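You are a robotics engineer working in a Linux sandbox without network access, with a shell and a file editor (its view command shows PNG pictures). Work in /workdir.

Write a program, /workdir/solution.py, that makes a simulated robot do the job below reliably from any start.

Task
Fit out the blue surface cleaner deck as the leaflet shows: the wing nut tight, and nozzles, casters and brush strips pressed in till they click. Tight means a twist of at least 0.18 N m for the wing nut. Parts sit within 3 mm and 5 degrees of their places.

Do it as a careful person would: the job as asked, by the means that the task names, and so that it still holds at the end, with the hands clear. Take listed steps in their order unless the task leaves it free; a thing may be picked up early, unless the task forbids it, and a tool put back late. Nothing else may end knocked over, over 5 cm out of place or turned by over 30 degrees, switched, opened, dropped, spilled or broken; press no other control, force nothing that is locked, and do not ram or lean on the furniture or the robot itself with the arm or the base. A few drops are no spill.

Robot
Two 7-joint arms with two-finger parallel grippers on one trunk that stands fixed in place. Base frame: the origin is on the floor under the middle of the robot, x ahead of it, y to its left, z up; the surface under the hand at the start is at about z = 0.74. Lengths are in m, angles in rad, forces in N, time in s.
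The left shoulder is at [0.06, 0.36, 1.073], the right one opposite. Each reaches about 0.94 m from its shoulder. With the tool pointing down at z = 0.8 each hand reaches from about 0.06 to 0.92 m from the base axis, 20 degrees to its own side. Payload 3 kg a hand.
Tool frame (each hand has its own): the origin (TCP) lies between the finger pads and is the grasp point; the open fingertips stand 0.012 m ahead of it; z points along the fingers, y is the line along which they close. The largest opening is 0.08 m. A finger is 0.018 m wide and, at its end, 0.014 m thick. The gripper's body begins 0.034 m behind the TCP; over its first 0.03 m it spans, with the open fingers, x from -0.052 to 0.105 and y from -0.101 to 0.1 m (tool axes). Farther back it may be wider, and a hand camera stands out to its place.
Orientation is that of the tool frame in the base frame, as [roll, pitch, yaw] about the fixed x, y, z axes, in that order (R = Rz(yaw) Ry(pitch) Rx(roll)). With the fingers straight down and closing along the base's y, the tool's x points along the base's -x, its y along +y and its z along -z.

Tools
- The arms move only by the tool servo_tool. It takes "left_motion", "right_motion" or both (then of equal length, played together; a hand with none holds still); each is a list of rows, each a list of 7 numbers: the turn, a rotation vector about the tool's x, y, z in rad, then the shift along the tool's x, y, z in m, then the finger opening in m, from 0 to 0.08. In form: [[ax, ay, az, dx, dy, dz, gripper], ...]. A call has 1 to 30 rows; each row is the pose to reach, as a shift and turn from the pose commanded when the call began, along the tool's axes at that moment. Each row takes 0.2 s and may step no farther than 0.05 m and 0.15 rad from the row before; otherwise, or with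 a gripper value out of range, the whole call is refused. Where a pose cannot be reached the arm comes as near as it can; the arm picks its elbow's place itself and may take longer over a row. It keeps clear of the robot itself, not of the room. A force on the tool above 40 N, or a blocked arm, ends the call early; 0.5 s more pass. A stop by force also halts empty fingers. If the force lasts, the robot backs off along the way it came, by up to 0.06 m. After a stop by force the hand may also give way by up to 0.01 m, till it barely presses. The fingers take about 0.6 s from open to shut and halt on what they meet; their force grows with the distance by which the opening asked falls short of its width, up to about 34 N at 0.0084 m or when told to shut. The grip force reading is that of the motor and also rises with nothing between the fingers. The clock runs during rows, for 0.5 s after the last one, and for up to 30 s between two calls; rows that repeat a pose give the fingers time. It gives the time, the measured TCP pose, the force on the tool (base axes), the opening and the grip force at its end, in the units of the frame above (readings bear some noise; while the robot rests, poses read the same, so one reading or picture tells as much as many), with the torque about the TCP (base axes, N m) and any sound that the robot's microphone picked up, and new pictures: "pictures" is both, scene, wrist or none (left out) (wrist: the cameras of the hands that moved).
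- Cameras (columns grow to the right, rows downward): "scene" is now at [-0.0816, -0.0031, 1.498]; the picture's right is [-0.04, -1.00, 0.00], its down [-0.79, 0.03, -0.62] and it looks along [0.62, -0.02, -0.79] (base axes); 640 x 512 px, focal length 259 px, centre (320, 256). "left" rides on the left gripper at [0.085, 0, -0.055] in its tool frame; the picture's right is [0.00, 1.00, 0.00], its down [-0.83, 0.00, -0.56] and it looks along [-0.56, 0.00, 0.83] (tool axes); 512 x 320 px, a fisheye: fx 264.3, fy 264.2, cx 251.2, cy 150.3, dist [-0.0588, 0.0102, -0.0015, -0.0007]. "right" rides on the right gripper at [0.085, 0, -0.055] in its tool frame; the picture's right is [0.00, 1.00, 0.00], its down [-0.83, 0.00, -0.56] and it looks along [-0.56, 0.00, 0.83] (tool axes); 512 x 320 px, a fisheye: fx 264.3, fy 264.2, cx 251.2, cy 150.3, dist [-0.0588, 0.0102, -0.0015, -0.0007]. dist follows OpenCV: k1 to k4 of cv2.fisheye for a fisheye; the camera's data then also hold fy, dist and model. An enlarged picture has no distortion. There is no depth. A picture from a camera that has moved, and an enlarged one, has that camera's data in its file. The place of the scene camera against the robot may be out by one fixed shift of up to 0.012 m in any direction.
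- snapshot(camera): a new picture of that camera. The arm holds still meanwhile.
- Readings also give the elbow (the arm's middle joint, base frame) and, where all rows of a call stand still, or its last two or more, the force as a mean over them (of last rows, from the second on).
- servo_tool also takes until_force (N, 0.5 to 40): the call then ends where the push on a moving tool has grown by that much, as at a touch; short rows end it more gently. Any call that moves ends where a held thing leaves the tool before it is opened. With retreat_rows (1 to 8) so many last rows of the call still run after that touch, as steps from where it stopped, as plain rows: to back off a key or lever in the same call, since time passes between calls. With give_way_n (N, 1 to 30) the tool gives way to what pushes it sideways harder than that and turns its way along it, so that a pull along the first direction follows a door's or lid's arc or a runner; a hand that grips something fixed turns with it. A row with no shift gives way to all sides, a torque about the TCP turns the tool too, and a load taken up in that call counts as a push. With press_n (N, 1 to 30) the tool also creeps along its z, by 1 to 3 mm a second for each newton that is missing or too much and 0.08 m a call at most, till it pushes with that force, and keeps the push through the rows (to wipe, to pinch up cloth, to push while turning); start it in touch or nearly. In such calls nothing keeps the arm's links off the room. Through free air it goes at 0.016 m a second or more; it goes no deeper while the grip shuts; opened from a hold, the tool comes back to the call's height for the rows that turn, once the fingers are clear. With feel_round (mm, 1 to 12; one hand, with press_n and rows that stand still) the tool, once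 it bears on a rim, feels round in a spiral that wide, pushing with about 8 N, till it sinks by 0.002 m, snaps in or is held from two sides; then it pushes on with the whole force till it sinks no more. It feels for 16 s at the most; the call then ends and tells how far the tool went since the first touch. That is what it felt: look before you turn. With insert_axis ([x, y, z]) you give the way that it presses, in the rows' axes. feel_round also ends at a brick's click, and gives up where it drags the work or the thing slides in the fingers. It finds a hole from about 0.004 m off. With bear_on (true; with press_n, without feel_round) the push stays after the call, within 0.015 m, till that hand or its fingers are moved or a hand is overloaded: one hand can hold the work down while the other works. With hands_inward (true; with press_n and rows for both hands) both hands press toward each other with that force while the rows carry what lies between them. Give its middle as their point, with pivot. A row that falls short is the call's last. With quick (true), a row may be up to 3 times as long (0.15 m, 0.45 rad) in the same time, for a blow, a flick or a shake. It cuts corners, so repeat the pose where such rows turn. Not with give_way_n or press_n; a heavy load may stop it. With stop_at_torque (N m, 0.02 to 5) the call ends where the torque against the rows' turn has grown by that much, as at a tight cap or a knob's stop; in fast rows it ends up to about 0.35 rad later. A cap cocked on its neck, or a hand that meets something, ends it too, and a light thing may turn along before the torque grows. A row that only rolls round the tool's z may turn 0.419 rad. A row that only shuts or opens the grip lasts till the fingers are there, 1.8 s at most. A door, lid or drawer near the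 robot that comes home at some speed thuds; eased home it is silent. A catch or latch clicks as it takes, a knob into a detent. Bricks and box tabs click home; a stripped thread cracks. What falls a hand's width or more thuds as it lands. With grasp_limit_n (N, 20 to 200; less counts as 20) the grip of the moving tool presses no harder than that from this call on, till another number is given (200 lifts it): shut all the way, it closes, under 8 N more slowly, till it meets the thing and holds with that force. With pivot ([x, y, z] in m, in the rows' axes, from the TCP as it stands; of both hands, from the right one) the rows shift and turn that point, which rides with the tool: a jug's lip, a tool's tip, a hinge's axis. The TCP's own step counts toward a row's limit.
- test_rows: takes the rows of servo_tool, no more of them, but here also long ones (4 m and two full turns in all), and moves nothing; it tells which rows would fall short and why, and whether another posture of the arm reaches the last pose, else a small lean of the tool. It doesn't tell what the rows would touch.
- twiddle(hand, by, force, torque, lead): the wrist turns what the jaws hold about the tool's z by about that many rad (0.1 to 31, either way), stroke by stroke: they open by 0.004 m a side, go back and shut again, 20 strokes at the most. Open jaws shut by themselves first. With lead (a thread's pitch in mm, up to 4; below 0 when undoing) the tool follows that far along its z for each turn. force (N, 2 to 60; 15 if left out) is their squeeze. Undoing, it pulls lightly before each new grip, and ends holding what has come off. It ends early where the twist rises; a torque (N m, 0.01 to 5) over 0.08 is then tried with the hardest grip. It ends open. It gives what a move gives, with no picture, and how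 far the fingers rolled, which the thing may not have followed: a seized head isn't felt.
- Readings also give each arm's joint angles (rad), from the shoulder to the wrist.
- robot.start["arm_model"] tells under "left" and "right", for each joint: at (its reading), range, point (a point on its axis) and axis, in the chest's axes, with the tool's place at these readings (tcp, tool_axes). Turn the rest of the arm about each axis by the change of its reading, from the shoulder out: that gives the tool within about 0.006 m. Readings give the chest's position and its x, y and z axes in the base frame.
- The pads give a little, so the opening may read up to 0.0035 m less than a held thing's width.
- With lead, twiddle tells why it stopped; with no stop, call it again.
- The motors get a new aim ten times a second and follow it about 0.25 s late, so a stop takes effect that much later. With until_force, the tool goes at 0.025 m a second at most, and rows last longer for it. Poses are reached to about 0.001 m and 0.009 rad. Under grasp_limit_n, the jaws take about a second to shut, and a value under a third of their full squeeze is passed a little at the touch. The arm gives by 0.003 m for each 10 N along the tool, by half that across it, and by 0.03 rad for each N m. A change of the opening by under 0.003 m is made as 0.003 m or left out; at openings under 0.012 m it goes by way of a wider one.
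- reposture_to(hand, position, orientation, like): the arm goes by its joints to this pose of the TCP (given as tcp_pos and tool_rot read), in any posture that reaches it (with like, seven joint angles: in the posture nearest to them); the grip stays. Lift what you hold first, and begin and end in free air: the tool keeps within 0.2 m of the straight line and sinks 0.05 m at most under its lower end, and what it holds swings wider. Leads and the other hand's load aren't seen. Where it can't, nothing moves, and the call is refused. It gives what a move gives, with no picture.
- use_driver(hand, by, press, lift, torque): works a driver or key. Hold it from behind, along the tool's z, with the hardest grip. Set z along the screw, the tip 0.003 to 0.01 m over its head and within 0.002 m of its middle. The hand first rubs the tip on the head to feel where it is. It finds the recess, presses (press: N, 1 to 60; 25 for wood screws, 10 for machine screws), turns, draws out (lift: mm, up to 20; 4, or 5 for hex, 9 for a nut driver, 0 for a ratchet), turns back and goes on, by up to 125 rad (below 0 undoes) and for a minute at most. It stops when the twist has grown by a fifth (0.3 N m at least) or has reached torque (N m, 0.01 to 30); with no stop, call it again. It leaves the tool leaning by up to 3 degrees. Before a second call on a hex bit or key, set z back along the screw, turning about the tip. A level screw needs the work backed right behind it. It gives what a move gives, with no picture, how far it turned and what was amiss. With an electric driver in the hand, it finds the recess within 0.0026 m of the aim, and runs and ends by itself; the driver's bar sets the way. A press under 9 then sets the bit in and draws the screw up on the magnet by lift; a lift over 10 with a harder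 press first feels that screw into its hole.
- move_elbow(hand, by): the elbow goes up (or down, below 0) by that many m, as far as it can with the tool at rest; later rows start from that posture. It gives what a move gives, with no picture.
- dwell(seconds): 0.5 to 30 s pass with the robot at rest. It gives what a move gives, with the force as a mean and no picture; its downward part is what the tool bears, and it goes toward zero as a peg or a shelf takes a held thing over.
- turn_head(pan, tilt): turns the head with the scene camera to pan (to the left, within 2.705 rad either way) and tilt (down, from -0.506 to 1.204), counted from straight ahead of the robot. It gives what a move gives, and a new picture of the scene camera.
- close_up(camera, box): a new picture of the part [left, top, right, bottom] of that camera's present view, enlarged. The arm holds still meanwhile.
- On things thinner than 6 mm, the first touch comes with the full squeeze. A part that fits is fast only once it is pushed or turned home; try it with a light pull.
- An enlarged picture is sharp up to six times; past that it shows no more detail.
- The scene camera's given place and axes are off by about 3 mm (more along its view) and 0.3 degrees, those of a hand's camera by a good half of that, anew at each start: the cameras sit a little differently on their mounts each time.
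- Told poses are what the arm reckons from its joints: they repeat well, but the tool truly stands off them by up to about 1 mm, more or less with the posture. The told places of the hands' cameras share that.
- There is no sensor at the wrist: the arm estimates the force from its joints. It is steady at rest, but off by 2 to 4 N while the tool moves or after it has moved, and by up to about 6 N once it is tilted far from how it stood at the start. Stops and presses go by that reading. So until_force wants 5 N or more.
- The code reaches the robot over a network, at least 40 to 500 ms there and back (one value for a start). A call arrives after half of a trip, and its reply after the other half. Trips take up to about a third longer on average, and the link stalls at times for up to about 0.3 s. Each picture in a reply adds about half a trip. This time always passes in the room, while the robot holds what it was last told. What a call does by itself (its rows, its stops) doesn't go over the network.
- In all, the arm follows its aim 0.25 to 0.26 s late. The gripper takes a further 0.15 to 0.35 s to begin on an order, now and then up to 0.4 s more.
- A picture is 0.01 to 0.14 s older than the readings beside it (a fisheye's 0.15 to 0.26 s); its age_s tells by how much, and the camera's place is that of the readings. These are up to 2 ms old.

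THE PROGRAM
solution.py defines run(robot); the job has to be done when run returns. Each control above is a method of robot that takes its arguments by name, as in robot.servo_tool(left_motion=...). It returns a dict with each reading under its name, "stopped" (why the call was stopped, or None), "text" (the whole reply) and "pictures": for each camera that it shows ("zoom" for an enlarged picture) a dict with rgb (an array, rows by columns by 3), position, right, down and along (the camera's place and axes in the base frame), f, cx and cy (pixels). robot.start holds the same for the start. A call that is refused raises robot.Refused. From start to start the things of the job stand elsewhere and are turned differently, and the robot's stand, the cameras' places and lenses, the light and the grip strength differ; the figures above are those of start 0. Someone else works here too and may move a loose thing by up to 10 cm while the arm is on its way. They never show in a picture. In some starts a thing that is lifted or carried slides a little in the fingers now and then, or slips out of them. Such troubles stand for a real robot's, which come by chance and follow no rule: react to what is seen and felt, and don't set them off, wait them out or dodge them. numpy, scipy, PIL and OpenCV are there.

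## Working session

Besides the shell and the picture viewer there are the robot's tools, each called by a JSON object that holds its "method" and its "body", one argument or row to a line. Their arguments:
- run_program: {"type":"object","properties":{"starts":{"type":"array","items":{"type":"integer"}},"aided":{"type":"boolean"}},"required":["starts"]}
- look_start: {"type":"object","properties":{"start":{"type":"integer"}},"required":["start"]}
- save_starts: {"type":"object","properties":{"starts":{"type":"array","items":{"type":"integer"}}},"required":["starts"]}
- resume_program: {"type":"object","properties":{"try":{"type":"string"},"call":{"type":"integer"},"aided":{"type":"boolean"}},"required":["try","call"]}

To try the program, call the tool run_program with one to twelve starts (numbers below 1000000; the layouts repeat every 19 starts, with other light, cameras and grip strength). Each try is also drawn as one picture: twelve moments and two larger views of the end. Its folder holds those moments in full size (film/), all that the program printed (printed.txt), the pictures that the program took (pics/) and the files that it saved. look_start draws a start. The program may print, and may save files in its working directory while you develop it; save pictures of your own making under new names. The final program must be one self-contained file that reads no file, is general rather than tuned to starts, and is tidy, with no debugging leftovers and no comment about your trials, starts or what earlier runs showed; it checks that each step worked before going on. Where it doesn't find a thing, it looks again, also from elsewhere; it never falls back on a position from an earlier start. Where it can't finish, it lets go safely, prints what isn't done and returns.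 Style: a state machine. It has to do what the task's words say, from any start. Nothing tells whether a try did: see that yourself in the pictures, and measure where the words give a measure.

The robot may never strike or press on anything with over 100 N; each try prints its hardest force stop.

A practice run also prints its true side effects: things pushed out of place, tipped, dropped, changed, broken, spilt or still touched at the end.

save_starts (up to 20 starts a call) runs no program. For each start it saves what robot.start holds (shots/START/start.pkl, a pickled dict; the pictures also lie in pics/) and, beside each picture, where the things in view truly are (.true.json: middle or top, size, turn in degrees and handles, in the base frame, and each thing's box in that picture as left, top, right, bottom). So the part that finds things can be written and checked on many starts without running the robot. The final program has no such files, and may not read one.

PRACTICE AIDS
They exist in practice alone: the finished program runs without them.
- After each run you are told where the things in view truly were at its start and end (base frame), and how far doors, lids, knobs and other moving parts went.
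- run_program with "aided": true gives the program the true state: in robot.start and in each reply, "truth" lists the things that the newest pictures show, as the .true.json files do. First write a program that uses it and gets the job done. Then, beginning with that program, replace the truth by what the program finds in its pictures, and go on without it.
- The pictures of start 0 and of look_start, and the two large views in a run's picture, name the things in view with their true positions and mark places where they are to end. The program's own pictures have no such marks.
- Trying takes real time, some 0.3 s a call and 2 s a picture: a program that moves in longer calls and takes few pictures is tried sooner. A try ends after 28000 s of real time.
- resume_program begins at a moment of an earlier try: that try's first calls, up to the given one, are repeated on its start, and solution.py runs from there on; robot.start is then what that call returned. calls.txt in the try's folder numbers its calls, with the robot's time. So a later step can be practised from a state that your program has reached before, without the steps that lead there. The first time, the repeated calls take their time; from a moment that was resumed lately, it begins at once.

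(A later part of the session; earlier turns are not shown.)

```bash
cd /workdir; cat dev/p9_job.py
```

```text
# ---------------------------------------------------------------- the job

PITCH, NUT_TRAVEL = 1 * MM, 6.8 * MM
DECK_LIFT = 0.045
MOST_SETBACKS, MOST_LIFTS = 14, 5


class Step:
    """One part to fit: its seat and its mate in the frame of the thing that takes it.

    It fits again after a turn by period; entry is the height over the seat at which it meets its mate.
    """

    def __init__(self, kind, host, seat, period, entry, mate, mate_pose):
        self.kind, self.host, self.seat, self.period = kind, host, seat, period
        self.entry, self.mate, self.mate_pose = entry * MM, mate, mate_pose
        self.clicks, self.thing = kind in ("nozzle", "caster", "strip"), None


def leaflet_steps(deck):
    """The steps in the leaflet's order; of like parts, those that sit far from the robot come first."""
    far_first = lambda turns, point: sorted(turns, key=lambda pose: -carry(deck @ pose, point)[0])
    steps = [Step(kind, "deck", shift(z=height * MM), period, 89 - height, "spindle", np.eye(4))
             for kind, height, period in (("bearing", 52, 15), ("bar", 61, 180), ("nut", 77, 15))]
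    for end in (shift(0.092), shift(-0.092)):
        steps.append(Step("nozzle", "bar", raised(end, 0.018), 15, 13, "bar end", end))
    for lug in far_first(LUGS, X):
        socket = shift(*carry(lug, X * SOCKET_RADIUS * MM))
        steps.append(Step("caster", "deck", raised(socket, SOCKET_TOP * MM), 360, 18, "socket", socket))
    for quarter in far_first(symmetric_turns(90), X):
        steps.append(Step("strip", "deck", raised(quarter, 0.069), 360, 11, "groove", np.eye(4)))
    return steps


class Job:
    """The state machine.  Each state is a method that does its work, checks it and returns the next state."""

    def __init__(self, robot):
        self.rig = Rig(robot)
        self.bench = Bench(self.rig)
        self.pilot = Pilot(self.rig, self.bench)
        self.steps, self.step, self.setbacks = [], None, 0
        self.thing, self.visit, self.handover, self.aside = None, None, None, False
        self.sought, self.viewpoints, self.hints_left = None, [], 0
        self.lay, self.clicks, self.deck_astray, self.lifts_left = None, 0, False, MOST_LIFTS

    def run(self, state=None):
        state = state or self.prepare
        while state:
            try:
                state = state()
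            except (Setback, ValueError, self.rig.robot.Refused) as trouble:
                print(f"{state.__name__}: {trouble}")
                self.setbacks += 1
                state = self.recover
            if self.setbacks > MOST_SETBACKS and state not in (self.tick_off, self.next_step, self.finish, None):
                state = self.give_up

    # ------------------------------------------------------------ helpers

    @property
    def hand(self):
        """The hand that holds a part."""
        return next((hand for hand in self.rig.loads if hand != self.bench.holder), None)

    def host(self, step):
        return self.bench.deck if step.host == "deck" else next(s.thing for s in self.steps if s.kind == step.host)

    @property
    def seat_pose(self):
        return self.host(self.step).pose @ self.step.seat

    def planner(self, thing, room=None):
        step, held = self.step, thing not in self.bench.things
        seats = [self.seat_pose @ spin for spin in symmetric_turns(step.period)]
        return Planner(self.pilot, room or self.bench.room(thing), thing.kind, seats, step.entry + 0.018, held)

    def plan_search(self, kind=None, first=()):
        """Lists what to look at, and from where: these first, then all the bench, then under the deck.

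        With no eye given, a point is looked at from all sides, for a part of that kind that lies anyhow.
        """
        deck = self.bench.middle
        self.sought, self.viewpoints, self.hints_left = kind, list(first), 4
        for ahead, aside in ((-0.13, -0.3), (0.17, -0.3), (-0.12, 0.12), (0.05, 0.36), (0.12, 0.05), (0.03, -0.42)):
            point = deck + [ahead, aside, 0]
            self.viewpoints.append((point, point + 0.42 * Z))
        for angle in np.array([180, -90, 90, -20, 20]) * DEG:
            out, up = (0.34, 0.14) if abs(angle) > 1 else (0.25, 0.27)
            self.viewpoints.append((deck + 0.12 * heading(angle), deck + out * heading(angle) + up * Z))
        self.viewpoints += [(deck + aside * Y, None) for aside in (0, -0.3, 0.3) if kind]

    def miss(self, thing, plainly=False):
        """Drops what is known of a part, and plans to look for it from where it was last."""
        point = thing.centre * [1, 1, 0] + (TABLE + 0.02) * Z
        first = [(point, None), (point, point + 0.31 * Z)]
        self.bench.forget(thing)
        self.plan_search(thing.kind, first[::-1] if plainly else first)

    def look_on(self):
        bench = self.bench
        bench.hints = [hint for hint in bench.hints if all(norm(hint - thing.cloud()).min() > 0.02 for thing in bench.loose())]
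        point, eye = self.viewpoints[0]
        if eye is None:
            return self.hunt(self.sought, self.viewpoints.pop(0)[0])
        low = eye[2] < TABLE + 0.28
        if low and bench.hints and self.hints_left:
            self.hints_left -= 1
            point = bench.hints.pop(0)
            eye = point + 0.3 * Z + 0.1 * unit((point - bench.middle) * [1, 1, 0])
        else:
            self.viewpoints.pop(0)
        hand = self.pilot.aim(point, eye)
        if hand:
            bench.notice(hand)
            if low and not bench.every("bearing"):
                bench.peer(hand, point, "bearing")

    def views_round(self, point, radius, height, *but):
        views = []
        for aside in (0.12 * Y, -0.12 * X, -0.12 * Y):
            hand = self.pilot.aim(point, point + aside + height * Z)
            views += [self.bench.view(hand, point, radius, *but)] if hand else []
        return views

    def hunt(self, kind, point):
        """Looks round that point for a part that may lie anyhow: first widely, then closely."""
        fit = self.bench.stray(kind, self.views_round(point, 0.2, 0.3))
        if fit and fit.merit > 0.15:
            point = carry(fit.pose, SHAPES[kind].centre)
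            closer = self.bench.stray(kind, self.views_round(point, SHAPES[kind].radius + 0.025, 0.27))
            fit = closer if closer and closer.merit > fit.merit - 0.15 else fit
            if fit.merit > 0.33:
                self.bench.add(kind, fit.pose)

    def candidates(self):
        """The parts that would do for the step; one that has fallen on the deck goes first."""
        things = self.bench.loose(self.step.kind)
        fallen = [thing for thing in things if thing.centre[2] > TABLE + 0.04 and norm(thing.centre - self.bench.middle) < 0.2]
        return fallen if fallen and self.setbacks < MOST_SETBACKS / 2 else things

    def is_home(self, thing):
        """Whether a part that was lost from sight sits in its place, and has clicked if it should."""
        anchor = thing.shape.centre * (thing.kind == "strip")
        return (norm(carry(thing.pose, anchor) - carry(self.seat_pose, anchor)) < 2.5 * MM and thing.pose[2, 2] > 0.997
                and thing.kind != "nut" and (self.rig.clicks > self.clicks or not self.step.clicks))

    def is_trapped(self, thing, wholly):
        """Whether the deck in its cradle leaves no easy way to a part, or if wholly, no way at all."""
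        if self.bench.overhang(thing.cloud()) < -0.04 or not (self.lifts_left or self.bench.holder):
            return False
        planner = self.planner(thing, self.bench.bare_room())
        return not (planner.picks(thing.pose) or wholly and planner.tight_picks(thing.pose))

    def best_of(self, things, find):
        """Plans the easiest pick of any of these things; tells whether there is one."""
        options = [(pick, thing) for thing in things for pick in find(self.planner(thing), thing.pose)]
        if options:
            self.visit, self.thing = min(options, key=lambda option: option[0].cost)
        return bool(options)

    def take(self, hand, thing, grip):
        """Shuts the fingers, and checks by their width that they hold the thing."""
        self.rig.stay(hand, opening=0)
        if not -5 * MM < self.rig.width(hand) - grip.width < 3 * MM:
            return False
        self.bench.forget(thing)
        grip = grip.moved_to(inverse(thing.pose) @ self.rig.tool(hand))
        self.rig.loads[hand] = Load(thing, grip.leaning(0) if grip.lean else grip, self.rig.width(hand))
        return True

    def grasp(self, thing, visit, tool):
        """From the visit's hover, takes the thing with the tool at that pose."""
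        rig, hand = self.rig, visit.hand
        self.pilot.failed.append((hand, visit.hover))
        rig.glide(hand, backed(tool, 0.05), backed(tool, 0.022), opening=visit.opening, rest=3)
        if rig.glide(hand, tool, until_force=10) > 2.5 * MM or not self.take(hand, thing, visit.grip):
            self.let_go(hand, visit.opening, HOVER)
            if thing.kind in PARTS:
                self.miss(thing, plainly=True)
            raise Setback(f"the fingers did not get hold of the {thing.kind}")
        self.pilot.failed.pop()

    def let_go(self, hand, opening, back=0.045):
        """Opens the fingers and draws the hand back along them."""
        rig = self.rig
        if hand in rig.loads:
            pose, thing = rig.load_pose(hand), rig.loads.pop(hand).thing
            if all(load.thing is not thing for load in rig.loads.values()):
                thing.pose = pose
                self.bench.things.append(thing)
        rig.stay(hand, opening=opening)
        rig.glide(hand, backed(rig.tool(hand), 0.015), backed(rig.tool(hand), back), step=0.02)

    def take_deck(self, hands):
        """Takes the deck by its spindle, with the first of these hands that can, and lifts it.

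        If the nut is on, that is the handle, and it has to be tightened anew afterwards.
        """
        deck = self.bench.deck
        handle = next((thing for thing in self.bench.assembly if thing.kind == "nut"), deck)
        planner = self.planner(handle)
        visits = [visit for visit in planner.picks(handle.pose) or planner.tight_picks(handle.pose)
                  if tilt_of(inverse(deck.pose) @ visit.tool) < 14 * DEG and visit.grip.width < 0.02]
        if not visits:
            raise Setback("no hand gets at the spindle")
        visit = min(visits, key=lambda visit: visit.cost + 3 * hands.index(visit.hand))
        self.pilot.travel(visit.hand, visit.hover, visit.joints)
        self.deck_astray = True
        self.grasp(deck, visit, visit.tool)
        self.steps[2].thing = None
        self.rig.glide(visit.hand, raised(self.rig.tool(visit.hand), DECK_LIFT), step=0.006, until_force=35)
        return visit.hand

    def sight_deck(self, hand):
        """Looks with the other hand whether the deck has turned between the pads."""
        bench, load, pose, other = self.bench, self.rig.loads[hand], self.rig.load_pose(hand), OTHER[hand]
        bench.move_deck(pose)
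        if self.pilot.aim(bench.deck.centre, bench.deck.centre + [0, 0.27 * self.rig.arms[other].side, 0.22]):
            bench.follow_deck([bench.view(other, bench.deck.centre, 0.22)])
            self.pilot.park(other)
        yaw = yaw_of(inverse(pose) @ bench.deck.pose)
        if abs(yaw) > DEG:
            load.grip = load.grip.moved_to(turn(Z, -yaw) @ load.grip.pose)

    def strip_view(self, hand, *but):
        """A view of a strip in the hand, from the fingers to its end on the camera's side."""
        end = carry(self.rig.load_pose(hand), strip_end(self.rig.loads[hand].grip))
        return self.bench.view(hand, 0.6 * end + 0.4 * self.rig.tool(hand)[:3, 3], 0.06, *but)

    def measure_load(self, hand, eyes=None):
        """Finds how the part sits between the pads; tells how far it has slid."""
        load, tool, before = self.rig.loads[hand], self.rig.tool(hand), self.rig.load_pose(hand)
        shape = load.thing.shape
        views = [self.bench.view(eye, carry(before, shape.centre), min(shape.radius, 0.09) + 0.012)
                 if load.thing.kind != "strip" or eye != hand else self.strip_view(hand) for eye in eyes or [hand]]
        fit = close_looks(load.thing.kind).in_grip(views, tool, inverse(load.grip.pose))
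        if fit.score < 0.25:
            self.aside = True
            raise Setback(f"the {load.thing.kind} does not show as it should in the {hand} hand")
        load.grip = load.grip.moved_to(inverse(fit.pose) @ tool)
        distance, angle = gap_between(before @ shift(*shape.centre), fit.pose @ shift(*shape.centre))
        return distance > 4 * MM or angle > 8 * DEG

    def sight_seat(self, hand, seat):
        """The seat as it shows from the hand that hovers over it."""
        step, host = self.step, self.host(self.step)
        mate, shape = host.pose @ step.mate_pose, SHAPES[step.mate]
        if step.kind == "strip":
            fit = Fit(shape, mate, [self.strip_view(hand, host)], [0.002, 0.002, 0.02, 3 * MM, 3 * MM, 0.3 * MM], (3, 2, 1, 0.7))
            change = fit.pose @ inverse(mate) @ seat
            return shift(*change[:2, 3], seat[2, 3]) @ turn(Z, yaw_of(change)) if fit.score > 0.2 else seat
        point = carry(seat, SHAPES[step.kind].centre * [1, 1, 0])
        view = self.bench.view(hand, point + 0.012 * Z, 0.04, host)
        fit = Fit(shape, mate, [view], [0.002, 0.002, 0.005, 3 * MM, 3 * MM, 0.3 * MM], (4, 2, 1, 0.7))
        if fit.score < 0.35 or sum(match.shown for match in fit.matches) < 60:
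            return seat
        change = shift(*(carry(fit.pose @ inverse(mate), point) - point) * [1, 1, 0])
        if step.kind == "bearing":
            host.pose = self.bench.cradle.pose = change @ host.pose
        return change @ seat

    def height_over(self, hand, seat):
        centre = SHAPES[self.step.kind].centre
        return (carry(self.rig.load_pose(hand), centre) - carry(seat, centre))[2]

    def press(self, hand, force, **options):
        down = self.rig.tool(hand)[:3, :3].T @ -Z
        self.rig.stay(hand, 6, press_n=force, insert_axis=down.tolist(), **options)

    def lead_in(self, hand, seat):
        """Puts a strip into the groove with one end first, draws that end up to its rib, and brings the rest down."""
        grip = self.rig.loads[hand].grip
        centre, end, side = seat[:3, 3], carry(seat, strip_end(grip) * [1, 1, 0]), np.sign(strip_end(grip)[1])
        poses = [turn_about(centre, side * along / STRIP_RADIUS * Z) @ turn_about(end, side * lean * DEG * unit(centre - end))
                 @ seat @ grip.pose for along, lean in ((-3, 5.5), (0.6, 5.5), (0.8, 0))]
        self.rig.glide(hand, raised(poses[0], 0.015), step=0.01, rest=2)
        self.rig.glide(hand, *(raised(pose, 3 * MM) for pose in poses), step=0.002, until_force=15)

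    def insert(self, hand, seat):
        """Lowers the part onto its mate and presses it home; tells whether it got there."""
        rig, step, grip, clicks = self.rig, self.step, self.rig.loads[hand].grip, self.rig.clicks
< truncated lines 285-362 >
...eturn self.finish
        if not self.bench.loose(self.step.kind):
            self.plan_search(self.step.kind)
        return self.choose

    def search(self):
        """Looks on until the part that is sought shows."""
        self.look_on()
        return self.search if self.viewpoints and self.bench.lacks(self.sought) else self.choose

    def choose(self):
        """Picks the part, the hand and the grip that get it to its seat most easily."""
        bench, limit = self.bench, 12
        if self.viewpoints and bench.lacks(self.sought):
            return self.search
        if bench.holder:
            return self.uncover
        for self.thing in bench.assembly:
            if self.thing.kind == self.step.kind == "nut":
                return self.tighten
        for self.thing in bench.loose():
            if self.thing.kind == self.step.kind and self.is_home(self.thing):
                self.thing.pose = shift(*self.seat_pose[:3, 3]) @ turn(Z, yaw_of(self.thing.pose))
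                return self.tick_off
            if self.is_trapped(self.thing, wholly=True):
                return self.lift_deck
        self.visit, self.aside = None, False
        for thing in self.candidates():
            planner = self.planner(thing)
            pick, limit = planner.best_pick(planner.picks(thing.pose), limit)
            if pick:
                self.thing, self.visit = thing, pick
        return self.pick if self.visit else self.make_room

    def make_room(self):
        """No part of the kind can go to its seat from where it lies: one of them, or what hems it in, is moved."""
        things, self.aside = self.candidates(), True
        if not things:
            return self.give_up
        if self.best_of(things, Planner.picks):
            return self.pick
        near = [(other, thing) for thing in things for other in self.bench.loose()
                if other is not thing and norm(other.cloud() - thing.centre).min() < 0.11]
        in_the_way = [other for other, thing in near if self.planner(thing, self.bench.room(thing, other)).picks(thing.pose)]
        if self.best_of(in_the_way, Planner.picks):
            return self.pick
        for self.thing in things if self.setbacks > 1 + len(self.bench.assembly) else ():
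            if self.is_trapped(self.thing, wholly=False):
                return self.lift_deck
        if self.best_of(things, Planner.tight_picks) or self.best_of([other for other, _ in near], Planner.picks):
            return self.pick
        self.pilot.failed = []
        self.miss(things[0])
        raise Setback(f"no hand gets at the {self.step.kind}")

    def lift_deck(self):
        """Holds the deck aside, away from a part that lies under it."""
        rig, bench = self.rig, self.bench
        self.lifts_left -= 1
        hand = self.take_deck(sorted(HANDS, key=lambda hand: rig.arms[hand].side * (self.thing.centre - bench.middle)[1]))
        side = np.sign((bench.middle - self.thing.centre)[1] + 0.03 * rig.arms[hand].side)
        rig.glide(hand, shift(y=0.24 * side) @ rig.tool(hand), step=0.008)
        return self.uncover

    def uncover(self):
        """While the deck is held aside, moves a part out from under its place."""
        self.bench.move_deck(self.rig.load_pose(self.bench.holder))
        under, self.aside = [thing for thing in self.bench.loose() if self.is_trapped(thing, wholly=False)], True
        return self.pick if self.best_of(under, Planner.picks) or self.best_of(under, Planner.tight_picks) else self.lower_deck

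    def lower_deck(self):
        """Sets the deck back in its cradle, and feels round where it comes down on the cradle's cheeks."""
        rig, bench = self.rig, self.bench
        hand = bench.holder or self.take_deck(HANDS)
        self.pilot.park(OTHER[hand])
        rig.glide(hand, raised(bench.cradle.pose @ rig.loads[hand].grip.pose, DECK_LIFT), step=0.008)
        self.sight_deck(hand)
        home = bench.cradle.pose @ rig.loads[hand].grip.pose
        rig.glide(hand, raised(home, DECK_LIFT), raised(home, 0.015), step=0.008)
        for size in (1.5, 2.5, 3.5, 4.5):
            if rig.glide(hand, raised(home, -MM), step=0.002, until_force=10) < 2.5 * MM:
                break
            level = raised(home, rig.tool(hand)[2, 3] - home[2, 3] - 1.5 * MM)
            rig.play(hand, [shift(*size * MM * reach * heading(12 * reach)) @ level @ turn(Z, size * reach * np.sin(31 * reach) / 200)
                            for reach in np.linspace(0.1, 1, 28)] + [level] * 2)
        bench.move_deck(rig.load_pose(hand))
        self.let_go(hand, 0.03, HOVER)
        return self.check_deck

    def check_deck(self):
        """Looks whether the deck sits in its cradle."""
        bench = self.bench
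        bench.follow_deck(self.views_round(bench.deck.centre, 0.26, 0.34, bench.deck))
        if not bench.cradled():
            self.setbacks += 1
            return self.lower_deck
        self.deck_astray = False
        bench.move_deck(bench.cradle.pose)
        return self.next_step

    def pick(self):
        rig, bench, thing, visit, hand = self.rig, self.bench, self.thing, self.visit, self.visit.hand
        self.pilot.travel(hand, visit.hover, visit.joints)
        if rig.opening[hand] < OPEN and bench.room().hand_room(visit.hover, OPEN) > 0:
            rig.stay(hand, opening=OPEN)
        if not bench.confirm(hand, thing):
            self.miss(thing)
            self.pilot.failed.append((hand, visit.hover))
            raise Setback(f"the {thing.kind} is not where it was")
        tool, room = thing.pose @ visit.grip.pose, bench.room(thing)
        distance, angle = gap_between(tool, visit.tool)
        tool = frame((turn(Z, yaw_of(tool @ inverse(visit.tool))) @ visit.tool)[:3, :3], [*tool[:2, 3], visit.tool[2, 3]])
        if distance > 0.012 or angle > 12 * DEG or room.hand_room(tool, visit.opening, visit.grip.width) < -1.2 * MM:
            raise Setback(f"the {thing.kind} lies otherwise than it seemed")
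        self.grasp(thing, visit, tool)
        self.lay, tool = thing.pose, rig.tool(hand)
        roofed = not bench.holder and bench.overhang(thing.cloud()) > -2 * MM
        up = 0.002 if roofed or room.hand_room(raised(tool, 0.024), rig.width(hand)) < 0 else 0.024
        rig.glide(hand, raised(tool, up), raised(backed(tool, HOVER - up), up), step=0.015)
        return self.lay_down if self.aside else self.route

    def route(self):
        """Decides what the hand that holds the part does with it."""
        load = self.rig.loads[self.hand]
        onward = self.planner(load.thing).onward(self.hand, load.grip)
        if isinstance(onward, Handover):
            self.handover = onward
            return self.hand_over
        self.visit = onward
        return self.seat if onward else self.lay_down

    def hand_over(self):
        rig, giver, taker = self.rig, self.handover.giver, self.handover.taker
        load = rig.loads[giver.hand]
        self.pilot.travel(giver.hand, giver.tool, giver.joints)
        if rig.opening[taker.hand] < OPEN:
            rig.stay(taker.hand, opening=OPEN)
        self.pilot.travel(taker.hand, taker.hover, taker.joints)
        if self.measure_load(giver.hand, HANDS) or Planner.between_hands(load.grip, taker.grip) < -3 * MM:
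            self.pilot.park(taker.hand)
            raise Setback(f"the {load.thing.kind} has slid in the fingers")
        shape, before = close_looks(load.thing.kind).shape, rig.load_pose(giver.hand)
        view = self.bench.view(taker.hand, carry(before, shape.centre), shape.radius + 0.012)
        load.thing.pose = Fit(shape, before, [view], [0.02] * 3 + [1.5 * MM] * 3, (3, 1.5, 0.7)).pose
        tool = load.thing.pose @ taker.grip.pose
        rig.glide(taker.hand, backed(tool, 0.03), opening=taker.opening, rest=3)
        if rig.glide(taker.hand, tool, until_force=10) > 2.5 * MM or not self.take(taker.hand, load.thing, taker.grip):
            self.let_go(taker.hand, taker.opening, 0.08)
            self.pilot.park(taker.hand)
            raise Setback(f"the {taker.hand} hand did not get hold of the {load.thing.kind}")
        self.let_go(giver.hand, giver.opening, 0.08)
        self.pilot.park(giver.hand)
        self.measure_load(taker.hand)
        return self.route

    def lay_down(self):
        """Puts the load on a free spot of the bench, if it can one from which it can be fitted."""
        rig, hand = self.rig, self.hand
        load = rig.loads[hand]
        planner, spots = self.planner(load.thing), self.bench.free_spots(hand, self.lay[:3, 3])
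        visits = list(itertools.islice(planner.layings(hand, load.grip, self.lay, spots), 12))
        if not visits:
            raise Setback(f"there is no room to lay the {load.thing.kind} down")
        good = (visit for visit in visits if load.thing.kind != self.step.kind
                or planner.best_pick(planner.picks(visit.part), 8)[0])
        visit = next(good, visits[0])
        self.pilot.travel(hand, visit.hover, visit.joints)
        rig.glide(hand, raised(visit.tool, 0.015))
        rig.glide(hand, raised(visit.tool, -0.001), step=0.003, until_force=6)
        self.let_go(hand, visit.opening, HOVER)
        self.miss(load.thing, plainly=True)
        self.setbacks += 1
        return self.choose

    def seat(self):
        rig, visit, hand = self.rig, self.visit, self.hand
        thing = self.thing
        self.pilot.travel(hand, visit.hover, visit.joints)
        if self.measure_load(hand):
            raise Setback(f"the {thing.kind} has slid in the fingers")
        seat = self.sight_seat(hand, visit.part)
        if not self.insert(hand, seat):
            rig.glide(hand, raised(rig.tool(hand), self.step.entry + 0.015 - self.height_over(hand, seat)), until_force=15)
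            raise Setback(f"the {thing.kind} did not go home")
        if thing.kind == "nut":
            seat = raised(seat, self.height_over(hand, seat))
        self.let_go(hand, visit.opening)
        thing.pose, thing.fitted = seat, True
        if not self.sits(hand, thing):
            self.miss(thing)
            raise Setback(f"the {thing.kind} does not show in its place")
        return self.tighten if thing.kind == "nut" else self.tick_off

    def tick_off(self):
        self.step.thing, self.thing.fitted = self.thing, True
        print(f"{self.step.kind} fitted")
        return self.next_step

    def tighten(self):
        """Turns the wing nut down in half turns until the twist rises, and tries that twist once more."""
        rig, nut = self.rig, self.thing
        planner, options = self.planner(nut), []
        for hand, half in itertools.product(HANDS, symmetric_turns(180)):
            grip = half @ shift(z=0.0162) @ DOWN
            found = planner.posture(hand, [backed(nut.pose @ grip, HOVER), nut.pose @ grip])
            if found:
                moves = np.abs(found[1] - rig.joints(hand)).max()
                options.append((found[0] + 0.2 * moves + 3 * (rig.arms[hand].roll_room(found[1]) < 1.6), hand, grip, found[1]))
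        if not options:
            return self.give_up
        _, hand, grip, joints = min(options, key=lambda option: option[0])
        self.pilot.travel(hand, backed(nut.pose @ grip, HOVER), joints)
        rig.stay(hand, opening=0.052)
        view = self.bench.view(hand, nut.centre, 0.035, nut)
        fits = [Fit(nut.shape, nut.pose @ turn(Z, k * np.pi / 6), [view], [0.005, 0.005, 0.2, 2 * MM, 2 * MM, 0.5 * MM],
                    (4, 2, 1, 0.6)) for k in range(-3, 3)]
        nut.pose = max(fits, key=lambda fit: fit.score).pose
        nut.pose = shift(*nut.pose[:3, 3]) @ turn(Z, yaw_of(nut.pose))
        rig.glide(hand, backed(nut.pose @ grip, 0.025))
        if rig.glide(hand, nut.pose @ grip, until_force=10) > 2.5 * MM:
            self.let_go(hand, 0.052)
            raise Setback("the fingers do not get round the wing nut")
        middle = nut.pose[:3, 3]
        for _ in range(24):
            astray = (middle - rig.tool(hand)[:3, 3]) * [1, 1, 0]
            if norm(astray) > MM:
                rig.glide(hand, shift(*astray) @ rig.tool(hand))
            tight = self.stroke(hand, np.clip(rig.arms[hand].roll_room(rig.joints(hand)) - 0.8, 0.3, 4.4), 0.41, 0.5)
            if tight:
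                rig.stay(hand, opening=0.022)
                tight = self.stroke(hand, 0.6, 0.08, 0.4)
            nut.pose = rig.tool(hand) @ inverse(grip)
            if tight:
                break
            rig.play(hand, [rig.tool(hand) @ turn(Z, -k * np.pi / 8) for k in range(9)], 0.052)
        self.let_go(hand, 0.052)
        nut.pose = shift(*nut.pose[:2, 3], TABLE + self.step.seat[2, 3]) @ turn(Z, yaw_of(nut.pose))
        if not (tight and self.sits(hand, nut)):
            raise Setback("the wing nut is not down and tight")
        self.sits(hand, self.steps[1].thing)
        return self.tick_off

    def recover(self):
        """Takes stock after a setback."""
        rig, bench = self.rig, self.bench
        for hand in rig.emptied():
            pose, thing = rig.load_pose(hand), rig.loads.pop(hand).thing
            if thing is bench.deck:
                bench.move_deck(pose)
                bench.things.append(thing)
            elif all(load.thing is not thing for load in rig.loads.values()):
                thing.pose = pose
                self.miss(thing)
        if not self.step:
            return self.survey if self.steps else self.find_deck
        if self.hand:
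            return self.lay_down if self.aside or self.setbacks % 4 == 0 else self.route
        if self.deck_astray and not bench.holder:
            return self.check_deck
        return self.choose

    def give_up(self):
        """Puts down what the hands still hold: in good order if it can, or else on what lies below."""
        rig = self.rig
        for hand in list(rig.loads)[::-1]:
            for orderly in (True, False):
                try:
                    if hand in rig.emptied():
                        del rig.loads[hand]
                    elif hand in rig.loads and orderly:
                        self.lower_deck() if hand == self.bench.holder else self.lay_down()
                    elif hand in rig.loads:
                        rig.glide(hand, raised(rig.tool(hand), TABLE - rig.tool(hand)[2, 3]), step=0.004, until_force=8)
                        self.let_go(hand, rig.width(hand) + 0.012, HOVER)
                except (Setback, rig.robot.Refused) as trouble:
                    print(trouble)
        return self.finish

    def finish(self):
        missing = [step.kind for step in self.steps if not step.thing] if self.steps else list(PARTS)
        print("not done: " + ", ".join(missing) if missing else "all parts are fitted")
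        try:
            for hand in HANDS:
                self.pilot.park(hand)
        except (Setback, self.rig.robot.Refused) as trouble:
            print(trouble)


def run(robot):
    Job(robot).run()
```

```bash
cd /workdir; cat dev/p7_plan.py; cat dev/off.py
```

```text
# ---------------------------------------------------------------- planning

HOVER = 0.06


def backed(tool, distance):
    return tool @ shift(z=-distance)


def raised(pose, height):
    return shift(z=height) @ pose


class Visit:
    """A hand at a part: its grip, its pose there, and the pose and posture from which it comes."""

    def __init__(self, hand, grip, tool, opening, hover, joints, cost):
        self.hand, self.grip, self.tool, self.opening = hand, grip, tool, opening
        self.hover, self.joints, self.cost = hover, joints, cost

    @property
    def part(self):
        return self.tool @ inverse(self.grip.pose)


class Handover:
    def __init__(self, giver, taker, cost):
        self.giver, self.taker, self.cost = giver, taker, cost


class Planner:
    """Finds how one part gets to its seat.  The seats are the poses that count as its place.

    Plans keep some room in reserve, which may be used up once the part is held.
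    """

    def __init__(self, pilot, room, kind, seats, rise, held):
        self.arms, self.failed, self.middle = pilot.rig.arms, pilot.failed, pilot.meeting_point()
        self.room, self.kind, self.seats, self.rise = room, kind, seats, rise
        self.hands = [hand for hand in HANDS if hand != pilot.bench.holder]
        self.shape, self.postures, self.settings = SHAPES[kind], {}, {}
        self.slack, self.margin = (2 * MM, 0.04) if held else (0, 0.14)
        fitting = [grip for grip in GRIPS[kind] if grip.fitting and self.straddles(grip, grip.width + 10 * MM)]
        self.fitting = sorted(fitting, key=lambda grip: grip.awkwardness)

    def easiest(self, hand, pose):
        """A few of the least strained postures at the pose, and their strains."""
        key = (hand, *np.round(pose[:3].ravel(), 4) + 0.0)
        if key not in self.postures:
            joints = self.arms[hand].postures(pose, self.margin)
            strain = self.arms[hand].strain(joints)
            best = np.argsort(strain)[:12:2]
            self.postures[key] = joints[best], strain[best]
        return self.postures[key]

    def least_strain(self, hand, pose):
        return self.easiest(hand, pose)[1].min(initial=np.inf)

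    def posture(self, hand, poses):
        """Strain and posture at the first pose, from which the arm can follow on through the others."""
        arm = self.arms[hand]
        joints, strain = self.easiest(hand, poses[-1])
        if not len(joints) or any(who == hand and alike(poses[0], pose) for who, pose in self.failed):
            return None
        good = self.room.arm_clear(arm, joints)
        for pose in poses[-2::-1]:
            joints, reached = arm.track(joints, pose, self.margin)
            good &= reached
        if not good.any():
            return None
        strain = np.where(good, np.maximum(strain, arm.strain(joints)), np.inf)
        return strain.min(), joints[strain.argmin()]

    def straddles(self, grip, opening):
        """Whether the pads, and nothing else of the hand, meet the part."""
        local = carry(inverse(grip.pose), self.shape.cloud)
        spot = carry(inverse(grip.pose), grip.spot)
        gaps = hand_gaps(local, opening, grip.width + 1.5 * MM)
        return abs(spot[0]) < 8 * MM and -6 * MM < spot[2] < 10 * MM and gaps[:3].min() > 0 and gaps[3:].min() > 3 * MM

    def picks(self, part):
        """The ways to take the part from where it lies, best first."""
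        visits, support = [], carry(part, self.shape.corners)[:, 2].min()
        for grip in GRIPS[self.kind]:
            tool = part @ grip.pose
            if tilt_of(tool) > 53 * DEG or abs(tool[2, 1]) > 0.15 or grip.lean:
                continue
            spot = carry(part, grip.spot)
            tool = turn_about(spot, rotvec_of(swing(tool[:3, 1], tool[:3, 1] * [1, 1, 0]))) @ tool
            tool = raised(tool, max(support + 1.2 * MM - carry(tool, PAD)[:, 2].min(), 0))
            grip = grip.moved_to(inverse(part) @ tool)
            for play, cost in ((16 * MM, 0), (10 * MM, 0.3), (6 * MM, 1)):
                opening = grip.width + play
                room = self.room.hand_room(tool, opening, grip.width)
                if room > 0 and self.straddles(grip, opening):
                    break
            else:
                continue
            if not all(self.room.hand_room(backed(tool, back), opening) > 0 for back in (0.015, 0.035, HOVER)):
                continue
            cost += grip.cost + (tilt_of(tool) / (45 * DEG)) ** 2
            for hand in self.hands:
                found = self.posture(hand, [backed(tool, HOVER), tool])
                if found:
                    visits.append(Visit(hand, grip, tool, opening, backed(tool, HOVER), found[1], cost + found[0]))
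        return sorted(visits, key=lambda visit: visit.cost)

    def setting(self, hand, grip, part, rise):
        """The visit that sets the part down from above at that pose, if there is room and reach."""
        tool, opening = part @ grip.pose, min(grip.width + 10 * MM, OPEN)
        key = (hand, grip.width, *np.round(tool[:3].ravel(), 4) + 0.0)
        if key not in self.settings:
            poses = [tool, raised(tool, rise / 2), raised(tool, rise), backed(tool, 0.02), backed(tool, 0.045)]
            clear = all(self.room.hand_room(pose, opening, grip.width) > -self.slack for pose in poses)
            self.settings[key] = clear and self.posture(hand, [raised(tool, rise), backed(tool, 0.045), tool])
        found = self.settings[key]
        return found and Visit(hand, grip, tool, opening, raised(tool, rise), found[1], found[0] + grip.awkwardness)

    def seating(self, hand, grip):
        """The best way to put the part in its place with this grip."""
        if not grip.fitting:
            return None
        strains = [self.least_strain(hand, seat @ grip.pose) for seat in self.seats]
        visits = (self.setting(hand, grip, self.seats[k], self.rise) for k in np.argsort(strains) if strains[k] < np.inf)
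        return next(filter(None, visits), None)

    @staticmethod
    def between_hands(giving, taking):
        """The room that two hands on one part leave each other, as one comes and the other goes."""
        room = np.inf
        for moving, still in ((taking, giving), (giving, taking)):
            cloud = carry(inverse(moving.pose) @ still.pose, hand_cloud(round(still.width / MM)))
            for back in (0, 0.012, 0.03):
                gaps = hand_gaps(cloud + back * Z, moving.width + 9 * MM, moving.width)
                room = min(room, (gaps - MARGINS).min())
                if room <= 0:
                    return room
        return room

    def meeting(self, giver, giving, taking):
        """Where in free air both arms hold the part at ease."""
        taker = OTHER[giver]
        across = unit((backed(taking.pose, 0.2) - backed(giving.pose, 0.2))[:3, 3])
        down = giving.pose[:3, 2] + taking.pose[:3, 2] + 0.01 * giving.pose[:3, 0]
        down = unit(down - across * (down @ across))
        side = self.arms[taker].side * Y
        level = frame(np.column_stack([side, -Z, np.cross(side, -Z)]) @ np.array([across, down, np.cross(across, down)]))
        level = level @ shift(*-(giving.spot + taking.spot) / 2)
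        best = None
        for roll, pitch, yaw in itertools.product((0, -25, 25), (0, -25, -50), (0, -35, 35)):
            part = shift(*self.middle) @ turn(Z, yaw * DEG) @ turn(X, roll * DEG) @ turn(Y, pitch * DEG) @ level
            give, take = part @ giving.pose, part @ taking.pose
            gives = self.posture(giver, [give, backed(give, HOVER), give])
            if not gives or (best and gives[0] >= best.cost):
                continue
            takes = self.posture(taker, [backed(take, HOVER), take])
            if not takes or (best and gives[0] + takes[0] >= best.cost):
                continue
            apart = cKDTree(link_points(self.arms[giver], gives[1])).query(link_points(self.arms[taker], takes[1]))[0]
            if apart.min() > 2.4 * LINK_RADIUS and min(self.room.hand_room(tool, OPEN) for tool in (give, take)) > 0.015:
                best = Handover(Visit(giver, giving, give, giving.width + 9 * MM, give, gives[1], 0),
                                Visit(taker, taking, take, taking.width + 12 * MM, backed(take, HOVER), takes[1], 0),
                                gives[0] + takes[0])
                if best.cost < 0.6:
                    break
        return best

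    def handover(self, hand, grip, limit=np.inf):
        """The best way to pass the part to the other hand, in a grip with which that can seat it.

        A strip that is held from its top is not passed: it is taken anew from the bench more surely.
        """
        options = []
        for taking in self.fitting if self.kind != "strip" or tilt_of(grip.pose) > 62 * DEG else ():
            if taking.awkwardness + 1.5 >= limit or (options and taking.awkwardness + 1.5 > min(options)[0]):
                break
            seating = self.seating(OTHER[hand], taking)
            room = self.between_hands(grip, taking) if seating and seating.cost + 1.5 < limit else -1
            if room > -self.slack:
                options.append((seating.cost + 1.5 + max(1 - room / (2 * MM), 0), len(options), taking))
        best = None
        for cost, _, taking in sorted(options)[:4]:
            if cost >= limit:
                break
            meeting = self.meeting(hand, grip, taking)
            if meeting and cost + meeting.cost / 2 < limit:
                best, limit = meeting, cost + meeting.cost / 2
                best.cost = limit
        return best

    def onward(self, hand, grip, limit=np.inf):
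        """What a hand that holds the part should do with it: seat it or hand it over."""
        seating = self.seating(hand, grip)
        if seating and seating.cost < limit:
            return self.handover(hand, grip, seating.cost - 1) or seating
        return self.handover(hand, grip, limit)

    def best_pick(self, picks, limit=12):
        """The pick that leads to the seat in the easiest way, with the cost of all that."""
        best = None
        for pick in picks:
            onward = pick.cost < limit and self.onward(pick.hand, pick.grip, limit - pick.cost)
            if onward:
                best, limit = pick, pick.cost + onward.cost
        return best, limit

    def tight_grip(self, part, grip, knobs):
        """The grip turned and slid by five knobs from -1 to 1 and centred on the part: its room, pose and opening."""
        cloud, spot = carry(part, self.shape.cloud), carry(part, grip.spot)
        yaw, pitch, roll = knobs[:3] * [12, 10, 8] * DEG
        rot = (turn(Z, yaw) @ part @ grip.pose @ turn(Y, pitch) @ turn(X, roll))[:3, :3]
        tool = frame(rot, spot - rot @ [7.5 * knobs[3], 0, 2.5 + 7.5 * knobs[4]] * MM)
        tips = carry(tool, hand_corners(grip.width + 8 * MM)[0])[:, 2].min()
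        tool = raised(tool, max(cloud[:, 2].min() + 1.2 * MM - tips, 0))
        local = carry(inverse(tool), cloud)
        between = local[(np.abs(local[:, 0]) < 10 * MM) & (np.abs(local[:, 2] + 11 * MM) < 24 * MM), 1]
        spot = carry(inverse(tool), spot)
        widest = grip.width + 8 * MM + 0.03 * grip.lean
        if not len(between) or np.ptp(between) > widest or abs(spot[0]) > 8 * MM or spot[2] > 10.5 * MM:
            return -1, tool, OPEN
        tool, opening = tool @ shift(y=(between.max() + between.min()) / 2), np.ptp(between) + 5 * MM
        own = hand_gaps(carry(inverse(tool), cloud), opening)[3:].min() - 2 * MM
        return min(own, *(self.room.hand_room(backed(tool, back), opening, grip.width) for back in (0, 0.02))), tool, opening

    def tight_picks(self, part):
        """Less sure ways to take a part from a tight place, those with the most room first."""
        starts, visits, chance = [], [], np.random.default_rng(0)
        for grip in GRIPS[self.kind]:
            tool = part @ grip.pose
            if tilt_of(tool) < 55 * DEG and min(self.least_strain(hand, tool) for hand in self.hands) < 9:
                for knobs in cuboid((0,), (-0.9, 0, 0.9), (0.7,)):
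                    knobs = np.append([0, 0], knobs)
                    starts.append((self.tight_grip(part, grip, knobs)[0], grip, knobs))
        for room, grip, knobs in sorted(starts, key=lambda start: -start[0])[:16]:
            for spread in np.linspace(0.8, 0.1, 60):
                trial = np.clip(knobs + spread * chance.standard_normal(5) * (chance.random(5) < 0.6), -1, 1)
                room, knobs = max((room, knobs), (self.tight_grip(part, grip, trial)[0], trial), key=lambda pair: pair[0])
            _, tool, opening = self.tight_grip(part, grip, knobs)
            if room > 0 and all(self.room.hand_room(backed(tool, back), opening) > 0 for back in (0.04, HOVER)):
                grip = Grip(inverse(part) @ tool, grip.spot, grip.width, grip.cost + 3 * abs(tool[2, 1]), False, grip.lean)
                for hand in self.hands:
                    found = self.posture(hand, [backed(tool, HOVER), tool])
                    if found:
                        cost = found[0] + grip.cost + max(8 - 2 * room / MM, 0)
                        visits.append(Visit(hand, grip, tool, opening, backed(tool, HOVER), found[1], cost))
        return sorted(visits, key=lambda visit: visit.cost)

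    def layings(self, hand, grip, lay, spots):
        """The ways to put the part down with much room round it: as it lay before, or else with the hand upright."""
        for rest, least, spot in itertools.product((lay, DOWN @ inverse(grip.pose)), (0.029, 0.012), spots):
            visits = []
            for yaw in np.arange(12) * 30 * DEG if tilt_of(rest @ grip.pose) < 66 * DEG else ():
                part = turn(Z, yaw) @ rest
                tips = carry(part @ grip.pose, hand_corners(grip.width + 10 * MM)[0])[:, 2].min()
                lowest = min(carry(part, self.shape.corners)[:, 2].min(), tips - MM)
                part = shift(*spot - [*carry(part, self.shape.centre)[:2], lowest]) @ part
                if self.room.gap(carry(part, self.shape.cloud[::5])) > least:
                    visits.append(self.setting(hand, grip, part, 0.05))
            yield from sorted(filter(None, visits), key=lambda visit: visit.cost)[:2]
import glob,os,sys,pickle,time
_cwd=os.getcwd(); os.makedirs('/tmp/off',exist_ok=True); os.chdir('/tmp/off')
for _f in sorted(glob.glob('/workdir/dev/p[0-9]*.py')): exec(compile(open(_f).read(),_f,'exec'))
_src=open('/workdir/dev/log.py').read()
exec(_src[:_src.index('@wrap(Fit')]); exec(_src[_src.index('class P('):_src.index('STATES=')])
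print=_print; os.chdir(_cwd); sys.path.insert(0,'/workdir')
from mont import mont
class Robot:
    class Refused(Exception): pass
def state(run,n):
    f=sorted(glob.glob(f'/workdir/runs/{run}*/s{n:04d}_*.pkl' if isinstance(n,int) else f'/workdir/runs/{run}*/s{n}*.pkl'),key=len)[0]; return thaw(open(f,'rb').read(),Robot())
def getview(run,n):
    d=pickle.load(open(glob.glob(f'/workdir/runs/{run}*/v{n:04d}.pkl')[0],'rb')); d['rgb']=cv2.imdecode(d['png'],1)
    v=View(d,d['pose'],[(SHAPES[s] if isinstance(s,str) else hand_shape(s),p) for s,p in d['screens']]); v.fits=d['fits']; return v
```

```bash
cd /workdir; sed -n 283,366p dev/p9_job.py; for s in 23 25; do echo == $s; grep -v "^ *[0-9]* *\(call\|fit\|view\)" runs/049_start$s/printed.txt | head -70 | cut -c1-170; ls runs/049_start$s/*.pkl | grep "/s0" | head -30 | xargs -n1 basename | tr '\n' ' '; done
```

```text
        """Lowers the part onto its mate and presses it home; tells whether it got there."""
        rig, step, grip, clicks = self.rig, self.step, self.rig.loads[hand].grip, self.rig.clicks
        low = {"nut": NUT_TRAVEL + 2 * MM, "caster": 5 * MM, "nozzle": 6 * MM, "strip": 4.5 * MM}.get(step.kind, 2 * MM)
        if step.kind == "strip":
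            self.lead_in(hand, seat)
        else:
            rig.glide(hand, raised(seat, step.entry + 4 * MM) @ grip.pose, step=0.01, rest=2)
        for _ in range(3):
            height = self.height_over(hand, seat)
            rig.glide(hand, raised(rig.tool(hand), -height - 2 * MM), step=0.003, until_force=7)
            if self.height_over(hand, seat) > low:
                self.press(hand, 9)
            if self.height_over(hand, seat) < low or step.kind == "strip":
                break
            self.press(hand, 10, feel_round=4)
        if self.height_over(hand, seat) > low:
            return False
        for force in (14, 19, 24, 30) if step.clicks else (8,):
            self.press(hand, force)
            if rig.clicks > clicks:
                return self.height_over(hand, seat) < 4 * MM
        return not step.clicks

    def sits(self, hand, thing):
        """Whether a close look shows a fitted part in its place."""
        view = self.bench.view(hand, thing.centre, min(thing.shape.radius, 0.1) + 0.015, thing)
        if thing.kind == "strip":
            return LOOKS["strip"].paint_share(thing.pose, view)[0] > 0.5
        fit = Fit(thing.shape, thing.pose, [view], [0.02, 0.02, 0.1, MM, MM, 3 * MM], (4, 2, 1))
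        distance, angle = gap_between(fit.pose, thing.pose)
        if fit.score > 0.3 and distance < 3.5 * MM and thing.kind in ("bar", "nut"):
            thing.pose = thing.pose @ turn(Z, yaw_of(inverse(thing.pose) @ fit.pose))
        return fit.score > 0.3 and distance < 3.5 * MM

    def stroke(self, hand, angle, pace, torque):
        """Takes the nut and turns it on; tells whether the twist grew by that torque."""
        tool, count = self.rig.tool(hand), int(angle / pace) + 1
        poses = [tool @ turn(Z, a) @ shift(z=PITCH * a / (2 * np.pi)) for a in np.linspace(0, angle, count + 1)]
        stopped = self.rig.play(hand, poses + poses[-1:], 0, stop_at_torque=torque)["stopped"]
        if not 10 * MM < self.rig.width(hand) < 22 * MM or (stopped and "torque" not in stopped):
            self.let_go(hand, 0.052)
            raise Setback("the fingers do not hold the wing nut by its hub")
        return bool(stopped)

    # ------------------------------------------------------------ states

    def prepare(self):
        for hand in HANDS:
            self.rig.calibrate(hand)
        return self.find_deck

    def find_deck(self):
        for hand in HANDS:
            self.pilot.park(hand)
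        for pan, tilt in ((0, 0.87), (0.4, 0.8), (-0.4, 0.8), (0, 0.6)):
            if not self.bench.deck:
                self.bench.find_deck(pan, tilt)
        if not self.bench.deck:
            return self.give_up
        hand = self.pilot.aim(self.bench.middle, self.bench.middle + 0.42 * Z - 0.02 * self.setbacks * X)
        if not hand:
            return self.give_up
        self.bench.measure_deck(hand)
        self.steps = leaflet_steps(self.bench.deck.pose)
        self.bench.notice(hand)
        self.plan_search()
        return self.survey

    def survey(self):
        """Looks over the bench until all parts are found."""
        if not (self.bench.lacks(*PARTS, "block") and self.viewpoints):
            return self.next_step
        self.look_on()
        return self.survey

    def next_step(self):
        self.step = next((step for step in self.steps if not step.thing), None)
        self.setbacks, self.pilot.failed, self.viewpoints, self.clicks = 0, [], [], self.rig.clicks
        if not self.step:
            return self.finish
        if not self.bench.loose(self.step.kind):
            self.plan_search(self.step.kind)
        return self.choose

== 23
pick: the bar is not where it was
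lay_down: the right arm finds no clear way
lay_down: there is no room to lay the bar down
lay_down: there is no room to lay the bar down
lay_down: there is no room to lay the bar down
lay_down: there is no room to lay the bar down
lay_down: there is no room to lay the bar down
lay_down: there is no room to lay the bar down
lay_down: there is no room to lay the bar down
lay_down: there is no room to lay the bar down
lay_down: there is no room to lay the bar down
lay_down: there is no room to lay the bar down
lay_down: there is no room to lay the bar down
lay_down: there is no room to lay the bar down
lay_down: there is no room to lay the bar down
there is no room to lay the bar down
not done: bearing, bar, nut, nozzle, nozzle, caster, caster, caster, caster, strip, strip, strip, strip
s0000_prepare.pkl s0004_find_deck.pkl s0026_survey.pkl s0031_survey.pkl s0034_survey.pkl s0043_survey.pkl s0047_survey.pkl s0050_survey.pkl s0055_survey.pkl s0060_survey.pkl s0066_survey.pkl s0074_survey.pkl s0087_survey.pkl s0101_choose.pkl s0101_next_step.pkl s0101_search.pkl s0101_survey.pkl s0105_search.pkl s0108_search.pkl s0113_search.pkl s0116_search.pkl s0119_search.pkl s0125_search.pkl s0130_search.pkl s0136_search.pkl s0143_search.pkl s0156_search.pkl s0170_search.pkl s0176_search.pkl s0192_choose.pkl == 25
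bearing fitted
lay_down: there is no room to lay the bar down
lay_down: there is no room to lay the bar down
lay_down: there is no room to lay the bar down
lay_down: there is no room to lay the bar down
lay_down: there is no room to lay the bar down
lay_down: there is no room to lay the bar down
lay_down: there is no room to lay the bar down
lay_down: there is no room to lay the bar down
lay_down: there is no room to lay the bar down
lay_down: there is no room to lay the bar down
lay_down: there is no room to lay the bar down
lay_down: there is no room to lay the bar down
lay_down: there is no room to lay the bar down
lay_down: there is no room to lay the bar down
lay_down: there is no room to lay the bar down
there is no room to lay the bar down
not done: bar, nut, nozzle, nozzle, caster, caster, caster, caster, strip, strip, strip, strip
s0000_prepare.pkl s0004_find_deck.pkl s0026_survey.pkl s0032_survey.pkl s0035_survey.pkl s0043_survey.pkl s0046_survey.pkl s0049_survey.pkl s0055_survey.pkl s0060_survey.pkl s0066_survey.pkl s0072_survey.pkl s0079_survey.pkl s0088_choose.pkl s0088_next_step.pkl s0088_pick.pkl s0088_survey.pkl s0098_route.pkl s0098_seat.pkl s0111_choose.pkl s0111_lift_deck.pkl s0111_next_step.pkl s0111_tick_off.pkl s0118_pick.pkl s0118_uncover.pkl s0125_lay_down.pkl s0132_choose.pkl s0132_search.pkl s0138_choose.pkl s0138_lower_deck.pkl 
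```

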